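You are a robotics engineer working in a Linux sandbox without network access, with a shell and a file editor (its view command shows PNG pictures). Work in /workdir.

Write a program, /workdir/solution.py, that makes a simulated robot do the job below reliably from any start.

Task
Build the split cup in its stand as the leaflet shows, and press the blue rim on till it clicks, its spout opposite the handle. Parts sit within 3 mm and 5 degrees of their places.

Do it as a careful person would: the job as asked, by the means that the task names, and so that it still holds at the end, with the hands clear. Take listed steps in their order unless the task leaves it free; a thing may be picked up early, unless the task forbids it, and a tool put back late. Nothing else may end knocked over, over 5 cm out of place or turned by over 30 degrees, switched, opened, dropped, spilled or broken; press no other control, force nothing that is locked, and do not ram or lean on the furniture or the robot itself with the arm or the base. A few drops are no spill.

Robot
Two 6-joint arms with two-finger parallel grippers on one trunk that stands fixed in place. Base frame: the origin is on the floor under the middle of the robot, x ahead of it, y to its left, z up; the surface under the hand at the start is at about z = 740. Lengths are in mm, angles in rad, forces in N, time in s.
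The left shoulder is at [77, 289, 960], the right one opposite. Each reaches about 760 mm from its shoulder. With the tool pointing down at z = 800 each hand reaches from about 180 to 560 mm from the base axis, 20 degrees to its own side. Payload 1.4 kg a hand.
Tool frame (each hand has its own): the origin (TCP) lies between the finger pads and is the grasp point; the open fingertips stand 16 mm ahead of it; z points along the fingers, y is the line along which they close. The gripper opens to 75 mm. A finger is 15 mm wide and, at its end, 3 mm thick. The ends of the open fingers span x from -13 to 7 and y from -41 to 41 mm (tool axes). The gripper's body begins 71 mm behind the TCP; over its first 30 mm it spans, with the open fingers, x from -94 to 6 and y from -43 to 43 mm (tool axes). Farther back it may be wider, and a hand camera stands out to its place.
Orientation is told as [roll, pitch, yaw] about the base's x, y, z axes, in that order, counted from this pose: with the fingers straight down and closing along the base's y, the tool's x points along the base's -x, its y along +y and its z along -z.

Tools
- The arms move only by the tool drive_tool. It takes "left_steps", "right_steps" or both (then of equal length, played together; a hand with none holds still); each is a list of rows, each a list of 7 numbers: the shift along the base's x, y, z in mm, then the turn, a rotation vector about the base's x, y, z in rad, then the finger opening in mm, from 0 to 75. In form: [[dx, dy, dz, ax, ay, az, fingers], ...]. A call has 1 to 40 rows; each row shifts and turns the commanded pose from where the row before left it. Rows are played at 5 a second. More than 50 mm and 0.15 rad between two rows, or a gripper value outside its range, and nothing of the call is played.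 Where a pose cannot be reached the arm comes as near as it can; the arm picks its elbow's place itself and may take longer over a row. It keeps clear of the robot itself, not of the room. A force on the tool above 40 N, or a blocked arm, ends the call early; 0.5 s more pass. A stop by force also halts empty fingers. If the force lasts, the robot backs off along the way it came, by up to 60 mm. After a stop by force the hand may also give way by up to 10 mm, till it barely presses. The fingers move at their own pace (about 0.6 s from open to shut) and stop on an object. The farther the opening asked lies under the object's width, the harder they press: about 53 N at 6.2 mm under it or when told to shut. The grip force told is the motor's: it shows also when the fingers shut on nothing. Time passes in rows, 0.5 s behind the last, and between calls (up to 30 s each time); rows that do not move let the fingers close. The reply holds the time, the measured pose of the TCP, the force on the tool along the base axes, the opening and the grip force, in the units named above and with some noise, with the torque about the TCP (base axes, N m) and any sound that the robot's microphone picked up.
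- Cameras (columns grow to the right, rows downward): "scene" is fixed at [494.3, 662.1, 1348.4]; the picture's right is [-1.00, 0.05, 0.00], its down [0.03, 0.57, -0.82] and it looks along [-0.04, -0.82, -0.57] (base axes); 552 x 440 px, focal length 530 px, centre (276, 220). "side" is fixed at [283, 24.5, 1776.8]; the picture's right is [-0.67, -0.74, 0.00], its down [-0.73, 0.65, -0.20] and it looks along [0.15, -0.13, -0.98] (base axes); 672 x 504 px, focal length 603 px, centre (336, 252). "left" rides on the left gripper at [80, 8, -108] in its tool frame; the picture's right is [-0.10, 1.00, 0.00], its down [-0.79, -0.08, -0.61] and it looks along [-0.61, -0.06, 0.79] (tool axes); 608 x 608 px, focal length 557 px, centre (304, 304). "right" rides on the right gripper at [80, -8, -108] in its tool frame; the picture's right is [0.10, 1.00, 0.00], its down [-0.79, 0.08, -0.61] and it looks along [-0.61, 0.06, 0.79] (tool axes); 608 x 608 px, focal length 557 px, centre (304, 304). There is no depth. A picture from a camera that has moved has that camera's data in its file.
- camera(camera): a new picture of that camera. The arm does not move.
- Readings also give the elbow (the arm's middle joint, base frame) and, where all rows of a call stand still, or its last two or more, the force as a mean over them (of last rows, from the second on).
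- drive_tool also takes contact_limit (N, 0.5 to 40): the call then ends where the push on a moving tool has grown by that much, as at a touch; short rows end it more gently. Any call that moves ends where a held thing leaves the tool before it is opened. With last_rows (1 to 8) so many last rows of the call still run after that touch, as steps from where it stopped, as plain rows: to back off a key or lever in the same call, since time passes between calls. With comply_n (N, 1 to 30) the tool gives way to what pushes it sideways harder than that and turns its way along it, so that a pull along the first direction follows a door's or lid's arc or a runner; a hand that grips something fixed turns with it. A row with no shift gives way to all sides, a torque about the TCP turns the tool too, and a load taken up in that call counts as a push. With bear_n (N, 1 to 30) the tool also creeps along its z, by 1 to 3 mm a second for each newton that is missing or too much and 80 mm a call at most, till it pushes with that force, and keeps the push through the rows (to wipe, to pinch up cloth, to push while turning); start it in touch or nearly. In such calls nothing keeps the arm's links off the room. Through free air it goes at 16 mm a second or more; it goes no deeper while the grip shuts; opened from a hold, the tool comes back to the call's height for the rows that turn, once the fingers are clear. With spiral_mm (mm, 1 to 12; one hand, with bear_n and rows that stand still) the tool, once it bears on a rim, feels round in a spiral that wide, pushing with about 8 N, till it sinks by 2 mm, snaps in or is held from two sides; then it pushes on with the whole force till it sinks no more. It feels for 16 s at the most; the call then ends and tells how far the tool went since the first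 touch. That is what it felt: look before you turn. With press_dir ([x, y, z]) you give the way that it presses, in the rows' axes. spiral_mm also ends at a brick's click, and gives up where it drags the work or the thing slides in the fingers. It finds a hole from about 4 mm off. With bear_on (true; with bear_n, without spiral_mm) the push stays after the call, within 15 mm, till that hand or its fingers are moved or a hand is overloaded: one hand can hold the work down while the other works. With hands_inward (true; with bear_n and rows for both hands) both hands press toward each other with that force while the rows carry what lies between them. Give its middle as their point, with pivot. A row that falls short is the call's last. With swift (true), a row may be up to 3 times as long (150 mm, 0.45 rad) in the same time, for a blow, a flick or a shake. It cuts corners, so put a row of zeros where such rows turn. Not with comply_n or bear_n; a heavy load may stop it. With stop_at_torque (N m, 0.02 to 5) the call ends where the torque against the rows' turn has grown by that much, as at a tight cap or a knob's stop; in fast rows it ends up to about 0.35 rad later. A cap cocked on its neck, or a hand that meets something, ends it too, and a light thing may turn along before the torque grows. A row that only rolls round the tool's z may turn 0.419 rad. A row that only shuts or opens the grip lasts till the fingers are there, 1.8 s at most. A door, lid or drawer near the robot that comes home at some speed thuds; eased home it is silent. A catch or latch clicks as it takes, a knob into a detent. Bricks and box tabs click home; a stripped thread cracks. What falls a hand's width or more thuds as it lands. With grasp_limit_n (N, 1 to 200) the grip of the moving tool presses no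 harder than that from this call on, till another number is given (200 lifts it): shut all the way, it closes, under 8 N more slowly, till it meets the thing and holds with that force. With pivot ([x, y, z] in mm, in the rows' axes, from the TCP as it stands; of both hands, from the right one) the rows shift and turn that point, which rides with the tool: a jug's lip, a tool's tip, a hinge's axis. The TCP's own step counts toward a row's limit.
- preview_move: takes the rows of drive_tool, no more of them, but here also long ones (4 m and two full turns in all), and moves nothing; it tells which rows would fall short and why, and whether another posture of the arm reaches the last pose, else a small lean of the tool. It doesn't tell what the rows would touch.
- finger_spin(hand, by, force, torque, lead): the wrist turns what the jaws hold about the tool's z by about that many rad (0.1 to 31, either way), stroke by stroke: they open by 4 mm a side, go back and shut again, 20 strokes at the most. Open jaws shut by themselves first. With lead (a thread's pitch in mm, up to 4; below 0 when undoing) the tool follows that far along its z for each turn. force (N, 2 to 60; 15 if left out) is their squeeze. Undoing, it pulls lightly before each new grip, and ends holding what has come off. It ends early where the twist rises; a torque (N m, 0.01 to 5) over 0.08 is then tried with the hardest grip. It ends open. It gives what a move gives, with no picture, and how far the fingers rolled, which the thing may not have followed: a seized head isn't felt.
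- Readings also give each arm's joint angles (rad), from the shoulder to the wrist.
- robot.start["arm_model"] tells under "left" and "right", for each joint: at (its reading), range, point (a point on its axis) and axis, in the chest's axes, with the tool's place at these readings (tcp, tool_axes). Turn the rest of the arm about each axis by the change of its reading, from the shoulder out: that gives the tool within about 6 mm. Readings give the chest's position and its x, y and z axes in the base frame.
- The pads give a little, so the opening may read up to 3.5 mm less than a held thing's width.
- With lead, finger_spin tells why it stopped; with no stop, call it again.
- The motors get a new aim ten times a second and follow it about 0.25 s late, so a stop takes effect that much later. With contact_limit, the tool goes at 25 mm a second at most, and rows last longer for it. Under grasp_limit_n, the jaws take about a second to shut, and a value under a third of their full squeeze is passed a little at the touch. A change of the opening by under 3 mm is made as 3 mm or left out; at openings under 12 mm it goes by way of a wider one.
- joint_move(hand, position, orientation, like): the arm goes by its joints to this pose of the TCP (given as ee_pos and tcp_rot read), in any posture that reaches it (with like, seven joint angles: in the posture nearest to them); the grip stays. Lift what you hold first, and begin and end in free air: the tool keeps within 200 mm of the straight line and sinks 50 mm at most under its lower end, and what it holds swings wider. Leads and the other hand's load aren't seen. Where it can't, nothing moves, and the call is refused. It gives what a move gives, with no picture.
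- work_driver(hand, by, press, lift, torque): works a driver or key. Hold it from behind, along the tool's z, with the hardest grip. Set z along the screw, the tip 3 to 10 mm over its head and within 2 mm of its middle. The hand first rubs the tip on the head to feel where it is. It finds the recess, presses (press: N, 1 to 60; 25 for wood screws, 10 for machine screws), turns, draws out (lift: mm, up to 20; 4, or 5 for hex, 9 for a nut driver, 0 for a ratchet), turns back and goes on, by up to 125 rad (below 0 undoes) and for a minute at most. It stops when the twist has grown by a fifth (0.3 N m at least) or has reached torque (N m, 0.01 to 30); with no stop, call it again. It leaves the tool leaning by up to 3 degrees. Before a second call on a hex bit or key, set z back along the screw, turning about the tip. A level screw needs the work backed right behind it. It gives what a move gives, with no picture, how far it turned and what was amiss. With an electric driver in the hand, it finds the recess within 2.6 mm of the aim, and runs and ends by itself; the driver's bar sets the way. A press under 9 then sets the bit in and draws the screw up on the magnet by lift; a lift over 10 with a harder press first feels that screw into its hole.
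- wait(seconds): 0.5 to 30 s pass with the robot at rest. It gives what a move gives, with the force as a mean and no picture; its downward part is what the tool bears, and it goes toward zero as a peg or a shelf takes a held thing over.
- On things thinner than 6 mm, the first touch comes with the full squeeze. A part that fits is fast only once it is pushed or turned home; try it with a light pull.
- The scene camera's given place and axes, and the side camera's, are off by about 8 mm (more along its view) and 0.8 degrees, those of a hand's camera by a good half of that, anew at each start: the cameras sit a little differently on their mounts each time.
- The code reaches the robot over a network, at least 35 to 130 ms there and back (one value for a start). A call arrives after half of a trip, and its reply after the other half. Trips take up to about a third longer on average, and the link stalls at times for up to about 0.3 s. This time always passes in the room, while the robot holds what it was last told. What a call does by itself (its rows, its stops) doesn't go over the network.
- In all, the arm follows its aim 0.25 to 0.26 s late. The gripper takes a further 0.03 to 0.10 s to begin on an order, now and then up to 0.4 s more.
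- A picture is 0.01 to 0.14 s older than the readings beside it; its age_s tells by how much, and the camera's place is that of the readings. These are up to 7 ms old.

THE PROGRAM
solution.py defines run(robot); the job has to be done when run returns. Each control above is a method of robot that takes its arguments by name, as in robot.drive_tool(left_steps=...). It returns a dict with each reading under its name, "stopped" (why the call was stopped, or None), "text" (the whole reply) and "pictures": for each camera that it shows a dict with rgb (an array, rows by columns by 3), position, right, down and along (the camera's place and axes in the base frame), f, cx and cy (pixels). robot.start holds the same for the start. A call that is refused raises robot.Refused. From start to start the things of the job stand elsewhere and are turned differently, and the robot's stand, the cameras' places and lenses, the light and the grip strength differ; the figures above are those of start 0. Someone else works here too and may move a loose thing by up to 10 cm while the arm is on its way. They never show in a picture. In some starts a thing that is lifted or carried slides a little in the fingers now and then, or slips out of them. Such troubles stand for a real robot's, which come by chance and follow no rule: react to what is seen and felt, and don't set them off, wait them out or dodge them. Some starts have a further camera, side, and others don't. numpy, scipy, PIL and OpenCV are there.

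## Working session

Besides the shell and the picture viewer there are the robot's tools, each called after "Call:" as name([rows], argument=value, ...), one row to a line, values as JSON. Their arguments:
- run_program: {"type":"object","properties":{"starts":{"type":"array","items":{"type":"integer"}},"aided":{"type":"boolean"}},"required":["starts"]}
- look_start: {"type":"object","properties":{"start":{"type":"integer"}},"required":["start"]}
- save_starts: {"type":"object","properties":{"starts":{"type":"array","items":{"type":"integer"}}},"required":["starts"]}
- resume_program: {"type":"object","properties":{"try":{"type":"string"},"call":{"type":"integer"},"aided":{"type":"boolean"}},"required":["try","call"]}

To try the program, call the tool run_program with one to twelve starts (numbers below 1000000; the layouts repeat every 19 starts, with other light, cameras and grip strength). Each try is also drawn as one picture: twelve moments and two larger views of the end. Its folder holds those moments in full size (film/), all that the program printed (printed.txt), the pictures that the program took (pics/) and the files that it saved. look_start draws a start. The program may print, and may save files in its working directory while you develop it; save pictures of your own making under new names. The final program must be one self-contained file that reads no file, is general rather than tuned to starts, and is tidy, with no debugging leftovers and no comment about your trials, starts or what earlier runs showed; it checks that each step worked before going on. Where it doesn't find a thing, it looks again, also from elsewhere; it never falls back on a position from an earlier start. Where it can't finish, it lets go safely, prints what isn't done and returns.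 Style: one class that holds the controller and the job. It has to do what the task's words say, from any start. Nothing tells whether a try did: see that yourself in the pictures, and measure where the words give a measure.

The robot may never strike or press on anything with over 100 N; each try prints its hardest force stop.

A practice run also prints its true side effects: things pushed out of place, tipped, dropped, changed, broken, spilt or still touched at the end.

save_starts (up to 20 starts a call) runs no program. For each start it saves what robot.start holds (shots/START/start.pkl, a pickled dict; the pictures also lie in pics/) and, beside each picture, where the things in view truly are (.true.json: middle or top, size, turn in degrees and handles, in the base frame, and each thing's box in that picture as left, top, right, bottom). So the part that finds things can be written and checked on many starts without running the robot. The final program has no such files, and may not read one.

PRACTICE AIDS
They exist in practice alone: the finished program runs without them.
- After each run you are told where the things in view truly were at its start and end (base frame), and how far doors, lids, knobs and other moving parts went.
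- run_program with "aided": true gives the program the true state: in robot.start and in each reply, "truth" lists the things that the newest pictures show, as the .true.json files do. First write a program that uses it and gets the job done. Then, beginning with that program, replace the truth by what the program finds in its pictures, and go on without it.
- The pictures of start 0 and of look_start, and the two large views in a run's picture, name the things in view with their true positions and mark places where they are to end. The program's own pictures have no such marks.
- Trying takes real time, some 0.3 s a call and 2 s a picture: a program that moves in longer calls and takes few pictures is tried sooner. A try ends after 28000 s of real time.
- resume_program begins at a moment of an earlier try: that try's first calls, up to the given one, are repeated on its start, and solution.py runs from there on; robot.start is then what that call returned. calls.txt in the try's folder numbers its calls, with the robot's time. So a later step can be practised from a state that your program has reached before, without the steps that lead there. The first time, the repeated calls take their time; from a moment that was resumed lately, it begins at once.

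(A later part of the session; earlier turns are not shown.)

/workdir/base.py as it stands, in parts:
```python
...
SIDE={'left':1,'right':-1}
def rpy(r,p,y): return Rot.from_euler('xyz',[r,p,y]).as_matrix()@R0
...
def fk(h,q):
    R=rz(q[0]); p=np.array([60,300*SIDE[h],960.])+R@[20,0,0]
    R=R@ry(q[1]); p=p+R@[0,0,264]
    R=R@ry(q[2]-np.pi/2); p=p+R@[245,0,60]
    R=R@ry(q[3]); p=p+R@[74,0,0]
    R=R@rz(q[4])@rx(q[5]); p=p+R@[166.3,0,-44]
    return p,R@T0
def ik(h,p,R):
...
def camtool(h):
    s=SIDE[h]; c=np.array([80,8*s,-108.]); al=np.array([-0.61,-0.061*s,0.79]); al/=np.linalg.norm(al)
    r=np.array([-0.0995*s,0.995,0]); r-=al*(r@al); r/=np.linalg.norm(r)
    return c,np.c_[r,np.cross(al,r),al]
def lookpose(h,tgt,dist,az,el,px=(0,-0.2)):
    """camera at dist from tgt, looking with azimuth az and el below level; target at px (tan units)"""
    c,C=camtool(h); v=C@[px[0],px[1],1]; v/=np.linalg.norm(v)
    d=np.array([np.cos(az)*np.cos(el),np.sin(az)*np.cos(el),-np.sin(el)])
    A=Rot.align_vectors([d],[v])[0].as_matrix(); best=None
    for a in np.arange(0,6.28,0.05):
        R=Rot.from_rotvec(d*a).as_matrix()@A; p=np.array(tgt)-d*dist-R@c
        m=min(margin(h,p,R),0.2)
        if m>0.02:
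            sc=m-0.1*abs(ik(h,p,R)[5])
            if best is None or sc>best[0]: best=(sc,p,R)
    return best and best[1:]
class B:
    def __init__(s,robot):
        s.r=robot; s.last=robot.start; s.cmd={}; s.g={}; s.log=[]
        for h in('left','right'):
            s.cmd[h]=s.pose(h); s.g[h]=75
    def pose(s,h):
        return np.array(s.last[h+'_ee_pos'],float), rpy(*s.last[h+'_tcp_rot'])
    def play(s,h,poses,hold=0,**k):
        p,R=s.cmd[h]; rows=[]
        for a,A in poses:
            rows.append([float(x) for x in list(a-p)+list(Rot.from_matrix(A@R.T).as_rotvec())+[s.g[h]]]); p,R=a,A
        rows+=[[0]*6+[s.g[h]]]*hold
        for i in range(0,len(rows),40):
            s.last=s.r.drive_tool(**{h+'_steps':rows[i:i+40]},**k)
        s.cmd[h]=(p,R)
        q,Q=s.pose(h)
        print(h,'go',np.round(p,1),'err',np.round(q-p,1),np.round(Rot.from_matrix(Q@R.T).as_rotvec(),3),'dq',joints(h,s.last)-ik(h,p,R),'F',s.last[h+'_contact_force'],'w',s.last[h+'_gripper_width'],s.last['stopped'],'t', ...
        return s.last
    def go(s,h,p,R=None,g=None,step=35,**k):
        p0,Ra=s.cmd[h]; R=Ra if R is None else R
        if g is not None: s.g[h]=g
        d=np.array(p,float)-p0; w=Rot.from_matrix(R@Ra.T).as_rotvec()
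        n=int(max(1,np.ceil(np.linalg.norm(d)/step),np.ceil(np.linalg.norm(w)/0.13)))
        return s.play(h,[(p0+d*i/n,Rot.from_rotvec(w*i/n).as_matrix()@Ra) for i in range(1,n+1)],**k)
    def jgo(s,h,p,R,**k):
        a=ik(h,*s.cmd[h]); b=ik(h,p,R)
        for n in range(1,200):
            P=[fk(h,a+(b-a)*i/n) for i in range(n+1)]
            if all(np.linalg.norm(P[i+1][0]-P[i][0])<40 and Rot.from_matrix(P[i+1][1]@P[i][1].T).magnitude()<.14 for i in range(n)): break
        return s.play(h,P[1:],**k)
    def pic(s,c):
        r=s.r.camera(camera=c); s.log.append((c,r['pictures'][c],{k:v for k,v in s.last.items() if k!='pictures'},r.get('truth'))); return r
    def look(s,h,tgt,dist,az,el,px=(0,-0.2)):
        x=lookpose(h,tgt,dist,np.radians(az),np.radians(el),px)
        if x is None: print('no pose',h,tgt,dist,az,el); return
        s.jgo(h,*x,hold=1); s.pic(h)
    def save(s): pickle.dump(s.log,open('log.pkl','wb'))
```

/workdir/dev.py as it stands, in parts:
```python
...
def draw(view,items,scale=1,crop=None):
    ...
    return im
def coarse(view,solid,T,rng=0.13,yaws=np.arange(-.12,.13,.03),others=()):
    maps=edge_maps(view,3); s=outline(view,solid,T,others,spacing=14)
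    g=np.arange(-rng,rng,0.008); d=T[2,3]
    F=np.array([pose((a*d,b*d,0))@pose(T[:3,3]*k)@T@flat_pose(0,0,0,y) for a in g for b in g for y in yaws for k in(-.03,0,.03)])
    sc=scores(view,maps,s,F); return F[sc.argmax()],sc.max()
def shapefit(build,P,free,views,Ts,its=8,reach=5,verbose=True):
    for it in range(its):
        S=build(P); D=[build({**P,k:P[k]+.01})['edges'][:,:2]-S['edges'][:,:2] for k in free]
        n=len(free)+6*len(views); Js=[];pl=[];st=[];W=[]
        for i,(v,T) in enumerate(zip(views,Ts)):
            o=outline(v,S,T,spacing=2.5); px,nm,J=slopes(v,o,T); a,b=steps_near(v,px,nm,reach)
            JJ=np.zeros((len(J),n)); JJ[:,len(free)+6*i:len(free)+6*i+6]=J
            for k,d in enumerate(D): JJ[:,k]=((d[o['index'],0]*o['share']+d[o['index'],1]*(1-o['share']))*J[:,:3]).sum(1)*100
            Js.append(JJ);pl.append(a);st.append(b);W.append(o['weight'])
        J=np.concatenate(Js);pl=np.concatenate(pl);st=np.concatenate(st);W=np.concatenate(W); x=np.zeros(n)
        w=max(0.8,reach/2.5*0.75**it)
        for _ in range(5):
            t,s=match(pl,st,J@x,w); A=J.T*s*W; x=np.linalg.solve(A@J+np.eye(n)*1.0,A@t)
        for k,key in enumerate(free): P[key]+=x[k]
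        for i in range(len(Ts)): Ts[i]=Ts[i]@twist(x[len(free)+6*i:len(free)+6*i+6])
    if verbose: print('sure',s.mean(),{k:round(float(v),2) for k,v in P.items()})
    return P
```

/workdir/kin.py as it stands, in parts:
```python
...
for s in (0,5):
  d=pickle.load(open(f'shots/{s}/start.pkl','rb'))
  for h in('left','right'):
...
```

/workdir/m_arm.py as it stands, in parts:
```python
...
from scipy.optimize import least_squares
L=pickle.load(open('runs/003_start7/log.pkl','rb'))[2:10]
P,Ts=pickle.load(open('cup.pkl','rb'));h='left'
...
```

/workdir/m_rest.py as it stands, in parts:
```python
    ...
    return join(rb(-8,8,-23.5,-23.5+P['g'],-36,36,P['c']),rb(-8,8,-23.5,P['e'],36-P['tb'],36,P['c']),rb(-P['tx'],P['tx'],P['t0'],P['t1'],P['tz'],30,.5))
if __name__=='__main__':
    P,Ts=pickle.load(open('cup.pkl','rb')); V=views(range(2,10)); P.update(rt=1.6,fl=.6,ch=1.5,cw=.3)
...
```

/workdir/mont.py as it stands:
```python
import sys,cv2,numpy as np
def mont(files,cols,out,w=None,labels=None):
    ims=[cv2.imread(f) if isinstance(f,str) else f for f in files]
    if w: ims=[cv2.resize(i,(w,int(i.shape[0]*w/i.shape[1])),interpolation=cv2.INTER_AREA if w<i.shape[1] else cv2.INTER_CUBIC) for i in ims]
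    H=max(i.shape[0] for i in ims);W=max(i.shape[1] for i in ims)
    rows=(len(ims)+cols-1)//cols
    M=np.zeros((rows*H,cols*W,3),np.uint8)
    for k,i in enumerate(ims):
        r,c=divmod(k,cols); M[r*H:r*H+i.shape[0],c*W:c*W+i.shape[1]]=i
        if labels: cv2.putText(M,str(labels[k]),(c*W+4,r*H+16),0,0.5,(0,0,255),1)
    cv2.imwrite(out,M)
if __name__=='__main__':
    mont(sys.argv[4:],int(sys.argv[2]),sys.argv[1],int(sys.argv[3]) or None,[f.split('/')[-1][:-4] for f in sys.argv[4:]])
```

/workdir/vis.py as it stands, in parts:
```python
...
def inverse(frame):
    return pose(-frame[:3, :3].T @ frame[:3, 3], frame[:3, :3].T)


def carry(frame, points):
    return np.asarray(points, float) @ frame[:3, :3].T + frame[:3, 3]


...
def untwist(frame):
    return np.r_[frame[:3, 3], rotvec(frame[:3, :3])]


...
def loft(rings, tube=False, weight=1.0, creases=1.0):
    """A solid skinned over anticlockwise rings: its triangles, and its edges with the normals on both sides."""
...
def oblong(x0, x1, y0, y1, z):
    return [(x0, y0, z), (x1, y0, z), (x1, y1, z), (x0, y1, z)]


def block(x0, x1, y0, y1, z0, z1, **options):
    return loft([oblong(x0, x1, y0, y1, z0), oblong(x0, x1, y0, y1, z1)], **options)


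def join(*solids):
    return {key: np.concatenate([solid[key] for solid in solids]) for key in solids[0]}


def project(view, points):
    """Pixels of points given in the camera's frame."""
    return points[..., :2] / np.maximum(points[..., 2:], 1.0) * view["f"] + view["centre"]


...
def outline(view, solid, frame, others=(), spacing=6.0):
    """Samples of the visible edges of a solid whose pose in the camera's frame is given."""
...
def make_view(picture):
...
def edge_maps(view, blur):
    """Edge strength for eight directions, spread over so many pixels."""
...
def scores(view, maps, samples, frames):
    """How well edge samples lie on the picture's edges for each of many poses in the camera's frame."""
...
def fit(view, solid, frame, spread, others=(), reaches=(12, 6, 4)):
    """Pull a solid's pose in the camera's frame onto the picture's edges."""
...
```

```bash
cd /workdir; python3 - <<'E'
s=open('base.py').read()
s=s.replace("def lookpose(h,tgt,dist,az,el,px=(0,-0.2)):","GP=np.array([(0,41,16),(0,-41,16),(100,25,-108),(100,-25,-108),(80,0,-85)]+[(x,y,z) for x in(-94,6) for y in(-55,55) for z in(-71,-170)])\ndef lookpose(h,tgt,dist,az,el,px=(0,-0.2),zmin=0):")
s=s.replace("if m>0.02:","if m>0.02 and (GP@R.T+p)[:,2].min()>zmin:")
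s=s.replace("np.radians(el),px)","np.radians(el),px,s.zmin)").replace("s.log=[]","s.log=[]; s.zmin=0")
s=s.replace("        s.cmd[h]=(p,R)\n","            if s.last['stopped']: s.save(); raise Exception(s.last['stopped'])\n        s.cmd[h]=(p,R)\n")
s=s.replace("s.jgo(h,*x,hold=1); s.pic(h)","""a=ik(h,*s.cmd[h]); b=ik(h,*x)
        low=min((GP@R.T+p)[:,2].min() for p,R in [fk(h,a+(b-a)*t) for t in np.linspace(0,1,20)])
        if low<s.zmin: s.jgo(h,*fk(h,(a+b)/2-[0,(s.zmin-low+15)/400,0,0,0,0]))
        s.jgo(h,*x,hold=1); s.pic(h)""")
open('base.py','w').write(s)
E
cat base.py > solution.py; cat >> solution.py <<'E'
def run(robot):
    b=B(robot)
    home={h:b.cmd[h] for h in SIDE}
    if robot.start['left_ee_pos'][2]>1000:
        b.jgo('left',[400,370,930],rpy(0,0,0)); b.zmin=825
        for az,el in [(0,80),(0,50),(0,25),(50,40),(-50,40),(90,50),(-90,40),(-90,25),(130,60),(-130,60)]:
            b.look('left',[476,370,757],215 if el>45 else 260,az,el,(0,-.15))
        b.zmin=850
        for az,el in [(0,70),(0,30),(-70,30)]:
            b.look('left',[525,325,800],230,az,el)
    else:
        b.jgo('left',[380,50,980],rpy(0,0,-.5)); b.zmin=865
        for az,el in [(-40,50),(-30,70),(0,40),(-80,45),(30,55)]:
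            b.look('left',[505,-35,770],290,az,el)
        for az,el in [(-80,30),(-60,25),(-90,45)]:
            b.look('left',[470,-185,800],260,az,el)
        b.jgo('left',*home['left'])
        b.look('left',[420,-80,1020],370,-70,5,(0,-.15))
        for y in(-1.2,-0.4,0.35,1.15,1.95):
            R=rpy(0,0,y); b.jgo('right',np.array([420,-80,940])+44*R[:,0],R); b.pic('left')
        b.go('right',b.cmd['right'][0],g=0,hold=3); b.pic('left'); b.pic('right')
        R=rpy(0,0,-1.2); b.jgo('right',np.array([420,-80,940])+44*R[:,0],R); b.pic('left'); b.pic('right')
        b.go('right',b.cmd['right'][0],g=30,hold=3); b.pic('left'); b.pic('right');b.g['right']=75
        b.jgo('left',*home['left'])
        b.jgo('right',[520,-240,950],rpy(0,-.3,0)); b.zmin=872
        for az,el in [(10,50),(10,75),(-30,45),(60,45),(90,50),(-70,55),(0,35)]:
            b.look('right',[630,-241,765],280,az,el)
        b.jgo('right',[520,-240,950],rpy(0,-.3,0))
        for az,el in [(70,30),(30,40),(0,50)]:
            b.look('right',[470,-330,800],270,az,el)
    b.save(); print(' '*3000)
E
```

```text
(no output)
```

Call:
run_program(starts=[0,4], aided=true)

```text
start 0: the program ran to its end; ended at 79 s after 57 calls; force stops 0; side effects: none; picture: runs/005_start0/film.png
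truly, at the start (base frame, mm): split cup middle [525.0, 148.0, 791.0], turned 0.0 degrees; wide divider middle [470.0, -305.0, 801.0], turned -90.0 degrees; medium divider middle [470.0, -185.0, 801.0], turned -90.0 degrees; medium divider middle [470.0, -345.0, 801.0], turned -90.0 degrees; narrow divider middle [470.0, -267.0, 801.0], turned -90.0 degrees; narrow divider middle [470.0, -227.0, 801.0], turned -90.0 degrees; cup handle middle [554.0, 231.0, 772.0], turned -113.0 degrees; spout rim middle [630.0, -241.0, 765.0], turned 0.0 degrees; cup stand middle [505.0, -35.0, 763.0], turned -90.0 degrees; split cup board middle [555.0, -35.0, 777.0], turned -90.0 degrees
truly, at the end (base frame, mm): split cup middle [525.0, 148.0, 791.0], turned 0.0 degrees; wide divider middle [470.0, -305.0, 801.0], turned -90.0 degrees; medium divider middle [470.0, -185.0, 801.0], turned -90.0 degrees; medium divider middle [470.0, -345.0, 801.0], turned -90.0 degrees; narrow divider middle [470.0, -267.0, 801.0], turned -90.0 degrees; narrow divider middle [470.0, -227.0, 801.0], turned -90.0 degrees; cup handle middle [554.0, 231.0, 772.0], turned -113.0 degrees; spout rim middle [630.0, -241.0, 765.0], turned 0.0 degrees; cup stand middle [505.0, -35.0, 763.0], turned -90.0 degrees; split cup board middle [555.0, -35.0, 777.0], turned -90.0 degrees

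start 4: the program ran to its end; ended at 20 s after 16 calls; force stops 0; side effects: none; picture: runs/005_start4/film.png
truly, at the start (base frame, mm): split cup middle [549.0, 207.0, 791.0], turned 10.0 degrees; wide divider middle [470.0, -255.0, 801.0], turned -90.0 degrees; medium divider middle [470.0, -135.0, 801.0], turned -90.0 degrees; medium divider middle [470.0, -295.0, 801.0], turned -90.0 degrees; narrow divider middle [470.0, -217.0, 801.0], turned -90.0 degrees; narrow divider middle [470.0, -177.0, 801.0], turned -90.0 degrees; cup handle middle [476.0, 370.0, 757.0], turned -49.0 degrees; spout rim middle [616.0, -171.0, 765.0], turned -88.0 degrees; cup stand middle [505.0, 15.0, 763.0], turned -90.0 degrees; split cup board middle [555.0, 15.0, 777.0], turned -90.0 degrees
truly, at the end (base frame, mm): split cup middle [549.0, 207.0, 791.0], turned 10.0 degrees; wide divider middle [470.0, -255.0, 801.0], turned -90.0 degrees; medium divider middle [470.0, -135.0, 801.0], turned -90.0 degrees; medium divider middle [470.0, -295.0, 801.0], turned -90.0 degrees; narrow divider middle [470.0, -217.0, 801.0], turned -90.0 degrees; narrow divider middle [470.0, -177.0, 801.0], turned -90.0 degrees; cup handle middle [476.0, 370.0, 757.0], turned -49.0 degrees; spout rim middle [616.0, -171.0, 765.0], turned -88.0 degrees; mailer leaflet middle [824.0, 535.0, 873.0], turned -90.0 degrees; cup stand middle [505.0, 15.0, 763.0], turned -90.0 degrees; split cup board middle [555.0, 15.0, 777.0], turned -90.0 degrees
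```

```bash
cd /workdir; grep -h "no pose" runs/005_start*/printed.txt | tr '\n' ';'; python3 - <<'E'
from dev import *
ims=[];lab=[]
for s in(0,4):
    L=pickle.load(open(f'runs/005_start{s}/log.pkl','rb'))
    for i,l in enumerate(L): ims.append(l[1]['rgb'][...,::-1]); lab.append(f'{s}:{i} {l[0]}')
mont(ims,7,'v/a.png',280,lab)
E
```

```text
no pose left [470, -185, 800] 260 -60 25;no pose right [630, -241, 765] 280 -30 45;no pose right [630, -241, 765] 280 60 45;no pose right [630, -241, 765] 280 90 50;no pose right [630, -241, 765] 280 0 35;no pose left [476, 370, 757] 215 0 80;no pose left [476, 370, 757] 215 0 50;no pose left [476, 370, 757] 260 0 25;no pose left [476, 370, 757] 215 90 50;no pose left [476, 370, 757] 260 -90 25;no pose left [476, 370, 757] 215 130 60;no pose left [476, 370, 757] 215 -130 60;
```

View /workdir/v/a.png

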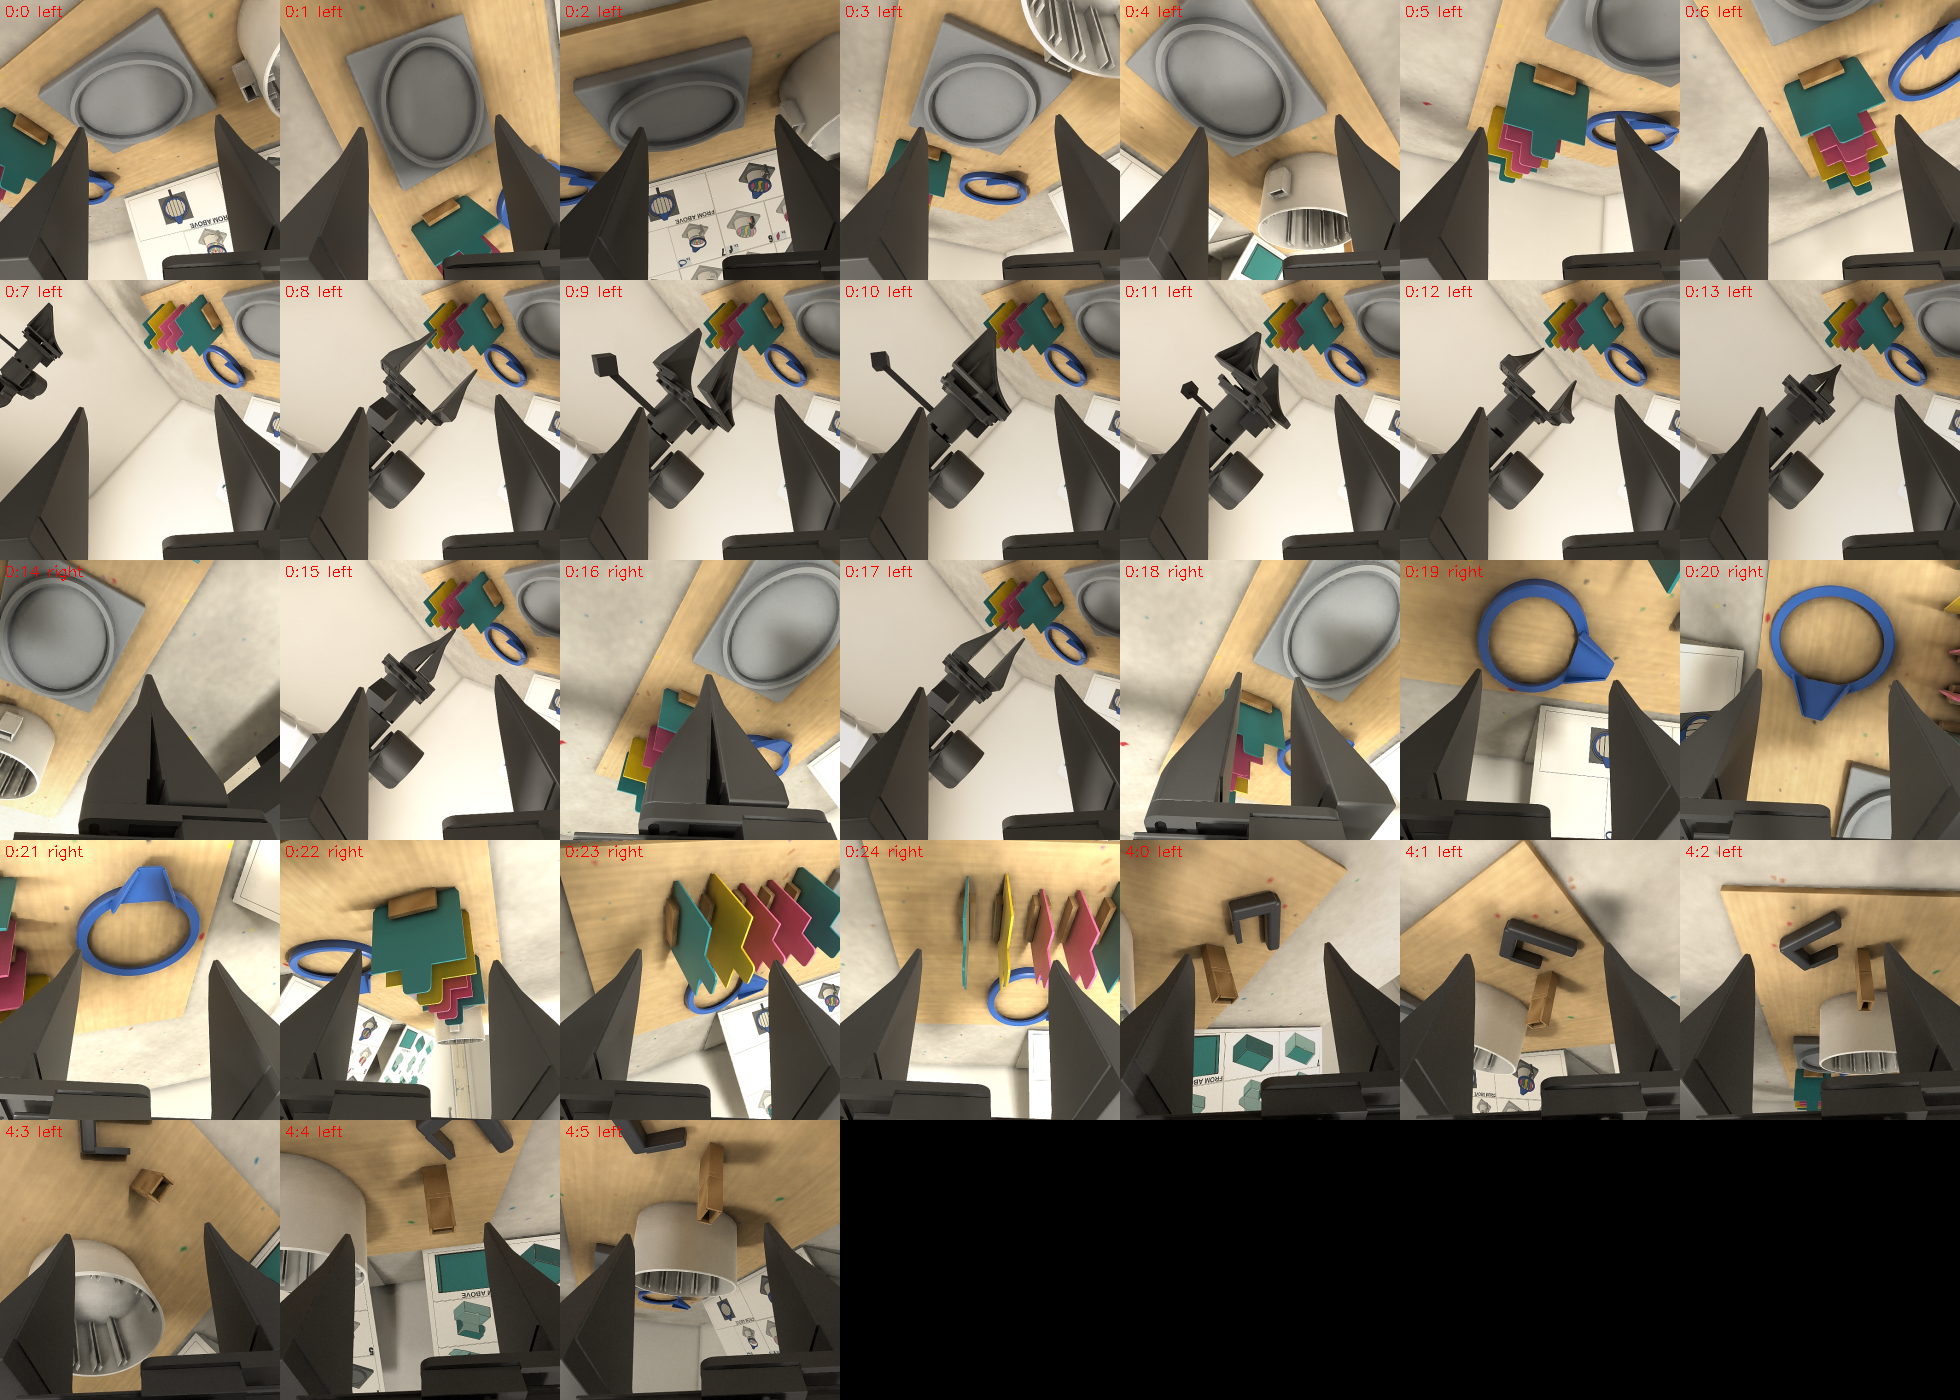

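```bash
cd /workdir; python3 - <<'E'
from dev import *
import base as B
L=pickle.load(open(f'runs/005_start0/log.pkl','rb'))
out=[]
for i,ax,off in((10,0,40),(8,1,0),(15,1,0)):
    v=make_view(L[i][1]); r=L[i][2]; T=inverse(v['eye'])@pose(r['right_ee_pos'],B.rpy(*r['right_tcp_rot']))
    u,w=np.meshgrid(np.arange(-120,120,1/2.6),np.arange(-230,50,1/2.6)); P=np.zeros(u.shape+(3,)); P[...,ax]=u; P[...,2]=w; P[...,1-ax]=off
    im=cv2.remap(v['rgb'][...,::-1].copy(),project(v,carry(T,P)).astype(np.float32),None,cv2.INTER_CUBIC); im=(255*(im/255.)**.6).astype(np.uint8)
    for g in range(0,700,52): cv2.line(im,(g,0),(g,8),(0,0,255)); cv2.line(im,(0,g),(8,g),(0,0,255))
    out.append(im); print(inverse(T)[:3,3])
def c(i,x,y,w): return (255*(cv2.resize(L[i][1]['rgb'][y:y+w,x:x+w,::-1],(624,624),interpolation=cv2.INTER_CUBIC)/255.)**.75).astype(np.uint8)
out+=[c(21,150,30,290),c(3,230,320,190),c(18,60,220,388)]
mont(out,3,'v/a.png')
E
```

```text
[ -15.604  389.085 -108.496]
[ 346.495   12.909 -109.371]
[ 345.649    8.162 -107.303]
```

View /workdir/v/a.png

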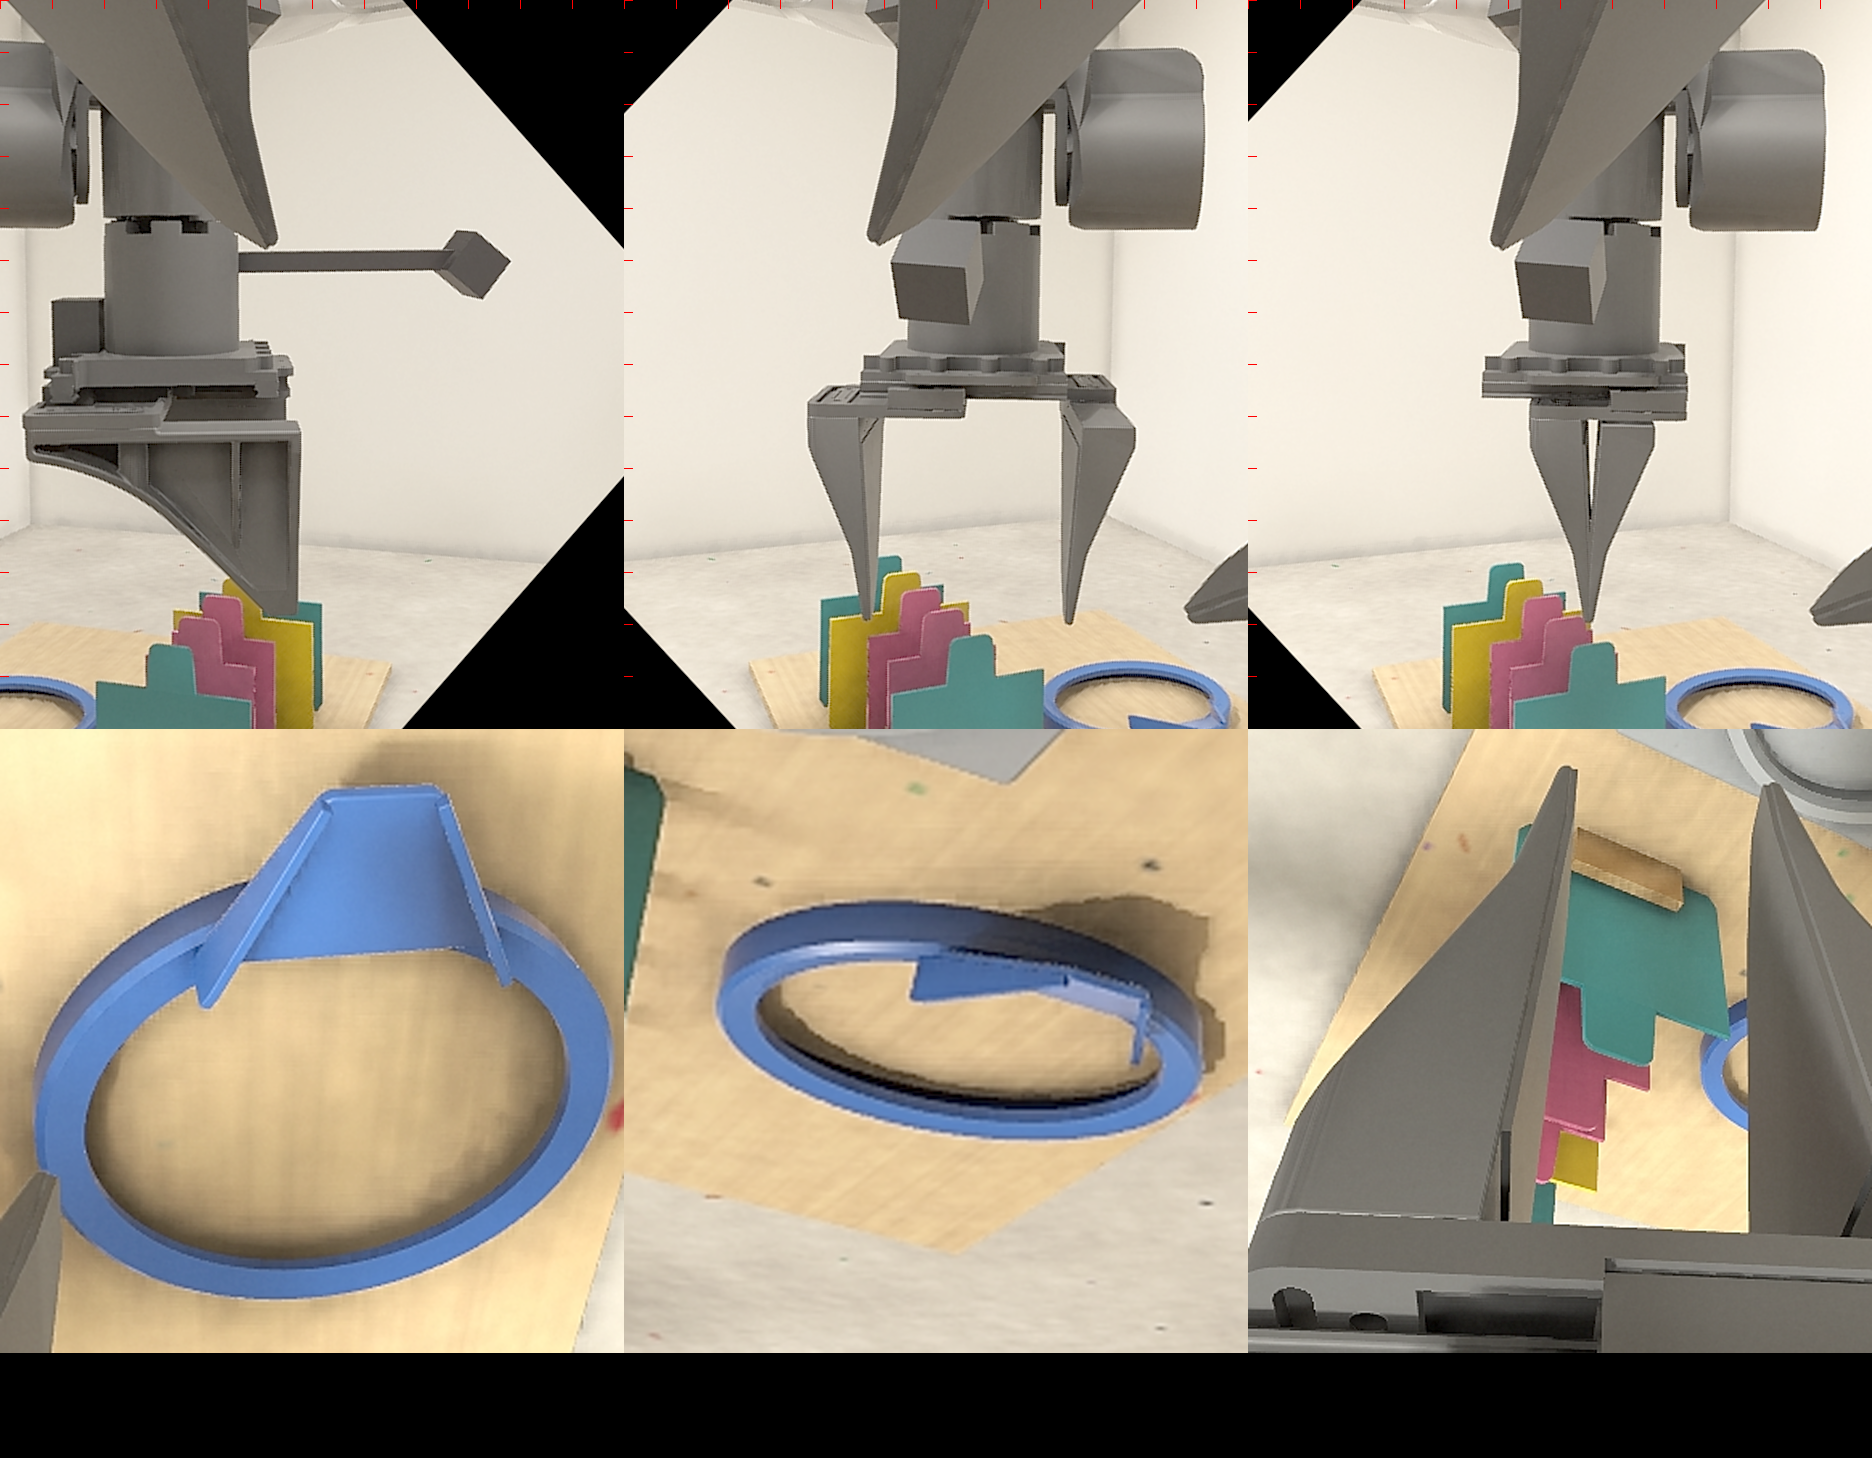

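```bash
cd /workdir; python3 - <<'E'
s=open('dev.py').read()
s=s.replace("""        S=build(P); D=[build({**P,k:P[k]+.01})['edges'][:,:2]-S['edges'][:,:2] for k in free]
""","")
s=s.replace("""            o=outline(v,S,T,spacing=2.5)""","""            if i==0 or 'arg' in v: A_=v.get('arg',()); S=build(P,*A_); D=[build({**P,k:P[k]+.01},*A_)['edges'][:,:2]-S['edges'][:,:2] for k in free]
            o=outline(v,S,T,spacing=2.5)""")
s=s.replace("def coarse(view,solid,T,rng=0.13,","def coarse(view,solid,T,rng=0.12,")
open('dev.py','w').write(s)
E
cat > m2.py <<'E'
from dev import *
import base as B,sys
L=pickle.load(open('runs/005_start0/log.pkl','rb')); L4=pickle.load(open('runs/005_start4/log.pkl','rb')); L7=pickle.load(open('runs/003_start7/log.pkl','rb'))
ZS=[-57,-43,-28,-10,13,16]
def grip(P,w):
    S=[block(-94,7,-45,45,-88,-56,weight=0)]
    for s in(-1,1):
        S.append(loft([oblong(P['x%d'%k],7-(k==5)*1.5,*sorted([s*(w/2+P['i%d'%k]),s*(w/2+P['o%d'%k])]),z) for k,z in enumerate(ZS)],creases=0))
    return join(*S)
PG={}
for k in range(6): PG['x%d'%k]=[-94,-94,-50,-32,-9,-4][k]; PG['o%d'%k]=[25,20,14,7.5,3,2.5][k]; PG['i%d'%k]=[2.5,2,1.2,.3,0,0][k]
def mount(h): return pose(*B.camtool(h))
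if __name__=='__main__':
    V=[];Ts=[];H=[]
    for s in range(20):
        d=pickle.load(open(f'shots/{s}/start.pkl','rb'))
        for h in('left','right'): v=make_view(d['pictures'][h]); v['arg']=(75,); V.append(v); H.append(h)
    for i in(14,16,18): v=make_view(L[i][1]); v['arg']=(L[i][2]['right_gripper_width'],); V.append(v); H.append('right')
    for v,h in zip(V,H):
        S=grip(PG,*v['arg']); T=inverse(mount(h)); g=np.arange(-10,10.1,1.2)
        F=np.array([T@pose((a,b,c)) for a in g for b in g for c in g]); T=F[scores(v,edge_maps(v,4),outline(v,S,T,spacing=14),F).argmax()]
        Ts.append(fit(v,S,T,[5]*3+[.007]*3)[0])
    for i in(8,9,10,11,12,15,17):
        v=make_view(L[i][1]); r=L[i][2]; v['arg']=(r['right_gripper_width'],); S=grip(PG,*v['arg'])
        T=coarse(v,S,inverse(v['eye'])@pose(r['right_ee_pos'],B.rpy(*r['right_tcp_rot'])))[0]; V.append(v); Ts.append(fit(v,S,T,[15]*3+[.07]*3)[0])
    shapefit(grip,PG,[k for k in PG if k not in('i4',)],V,Ts,its=8,reach=10)
    for h in('left','right'):
        E=np.array([untwist(inverse(mount(h))@inverse(T)) for T,hh in zip(Ts[:40],H) if hh==h]); print(h,E.mean(0),E.std(0),np.abs(E).max(0))
    print([untwist(inverse(mount('right'))@inverse(Ts[i])) for i in(1,40,41,42)],[v['arg'] for v in V[40:43]])
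    pickle.dump(PG,open('grip.pkl','wb'))
    mont([draw(V[i],[(grip(PG,*V[i]['arg']),Ts[i])],1 if i<43 else 2.5,True) for i in(2,5,42,43,44,45)],3,'v/a.png')
E
time python3 m2.py
```

```text
sure 0.814194274310426 {'x0': -88.14, 'o0': 27.38, 'i0': 4.05, 'x1': -70.43, 'o1': 22.32, 'i1': 2.74, 'x2': -40.83, 'o2': 15.33, 'i2': 1.57, 'x3': -25.35, 'o3': 7.09, 'i3': 0.23, 'x4': -8.6, 'o4': 2.33, 'i4': 0.0, 'x5': -3.96, 'o5': 2.26, 'i5': -0.04}
left [ 0.558 -6.923  2.103 -0.04  -0.001  0.002] [2.96  2.998 4.208 0.004 0.004 0.005] [ 6.017 12.681  8.652  0.046  0.01   0.012]
right [-0.226 -6.717  2.267 -0.041  0.001 -0.002] [3.069 2.93  6.548 0.005 0.006 0.004] [ 6.046 13.343 13.145  0.054  0.014  0.008]
[array([-6.046, -8.077, -0.5  , -0.038,  0.011,  0.001]), array([-14.673,  -9.488,   1.948,  -0.041,   0.079,  -0.049]), array([-14.51 ,  -9.456,   2.186,  -0.041,   0.078,  -0.049]), array([-5.85 , -9.164,  0.913, -0.045,  0.011,  0.004])] [(0.0,), (0.0,), (30.0,)]
real	0m17.241s
user	0m19.027s
sys	0m1.487s
```

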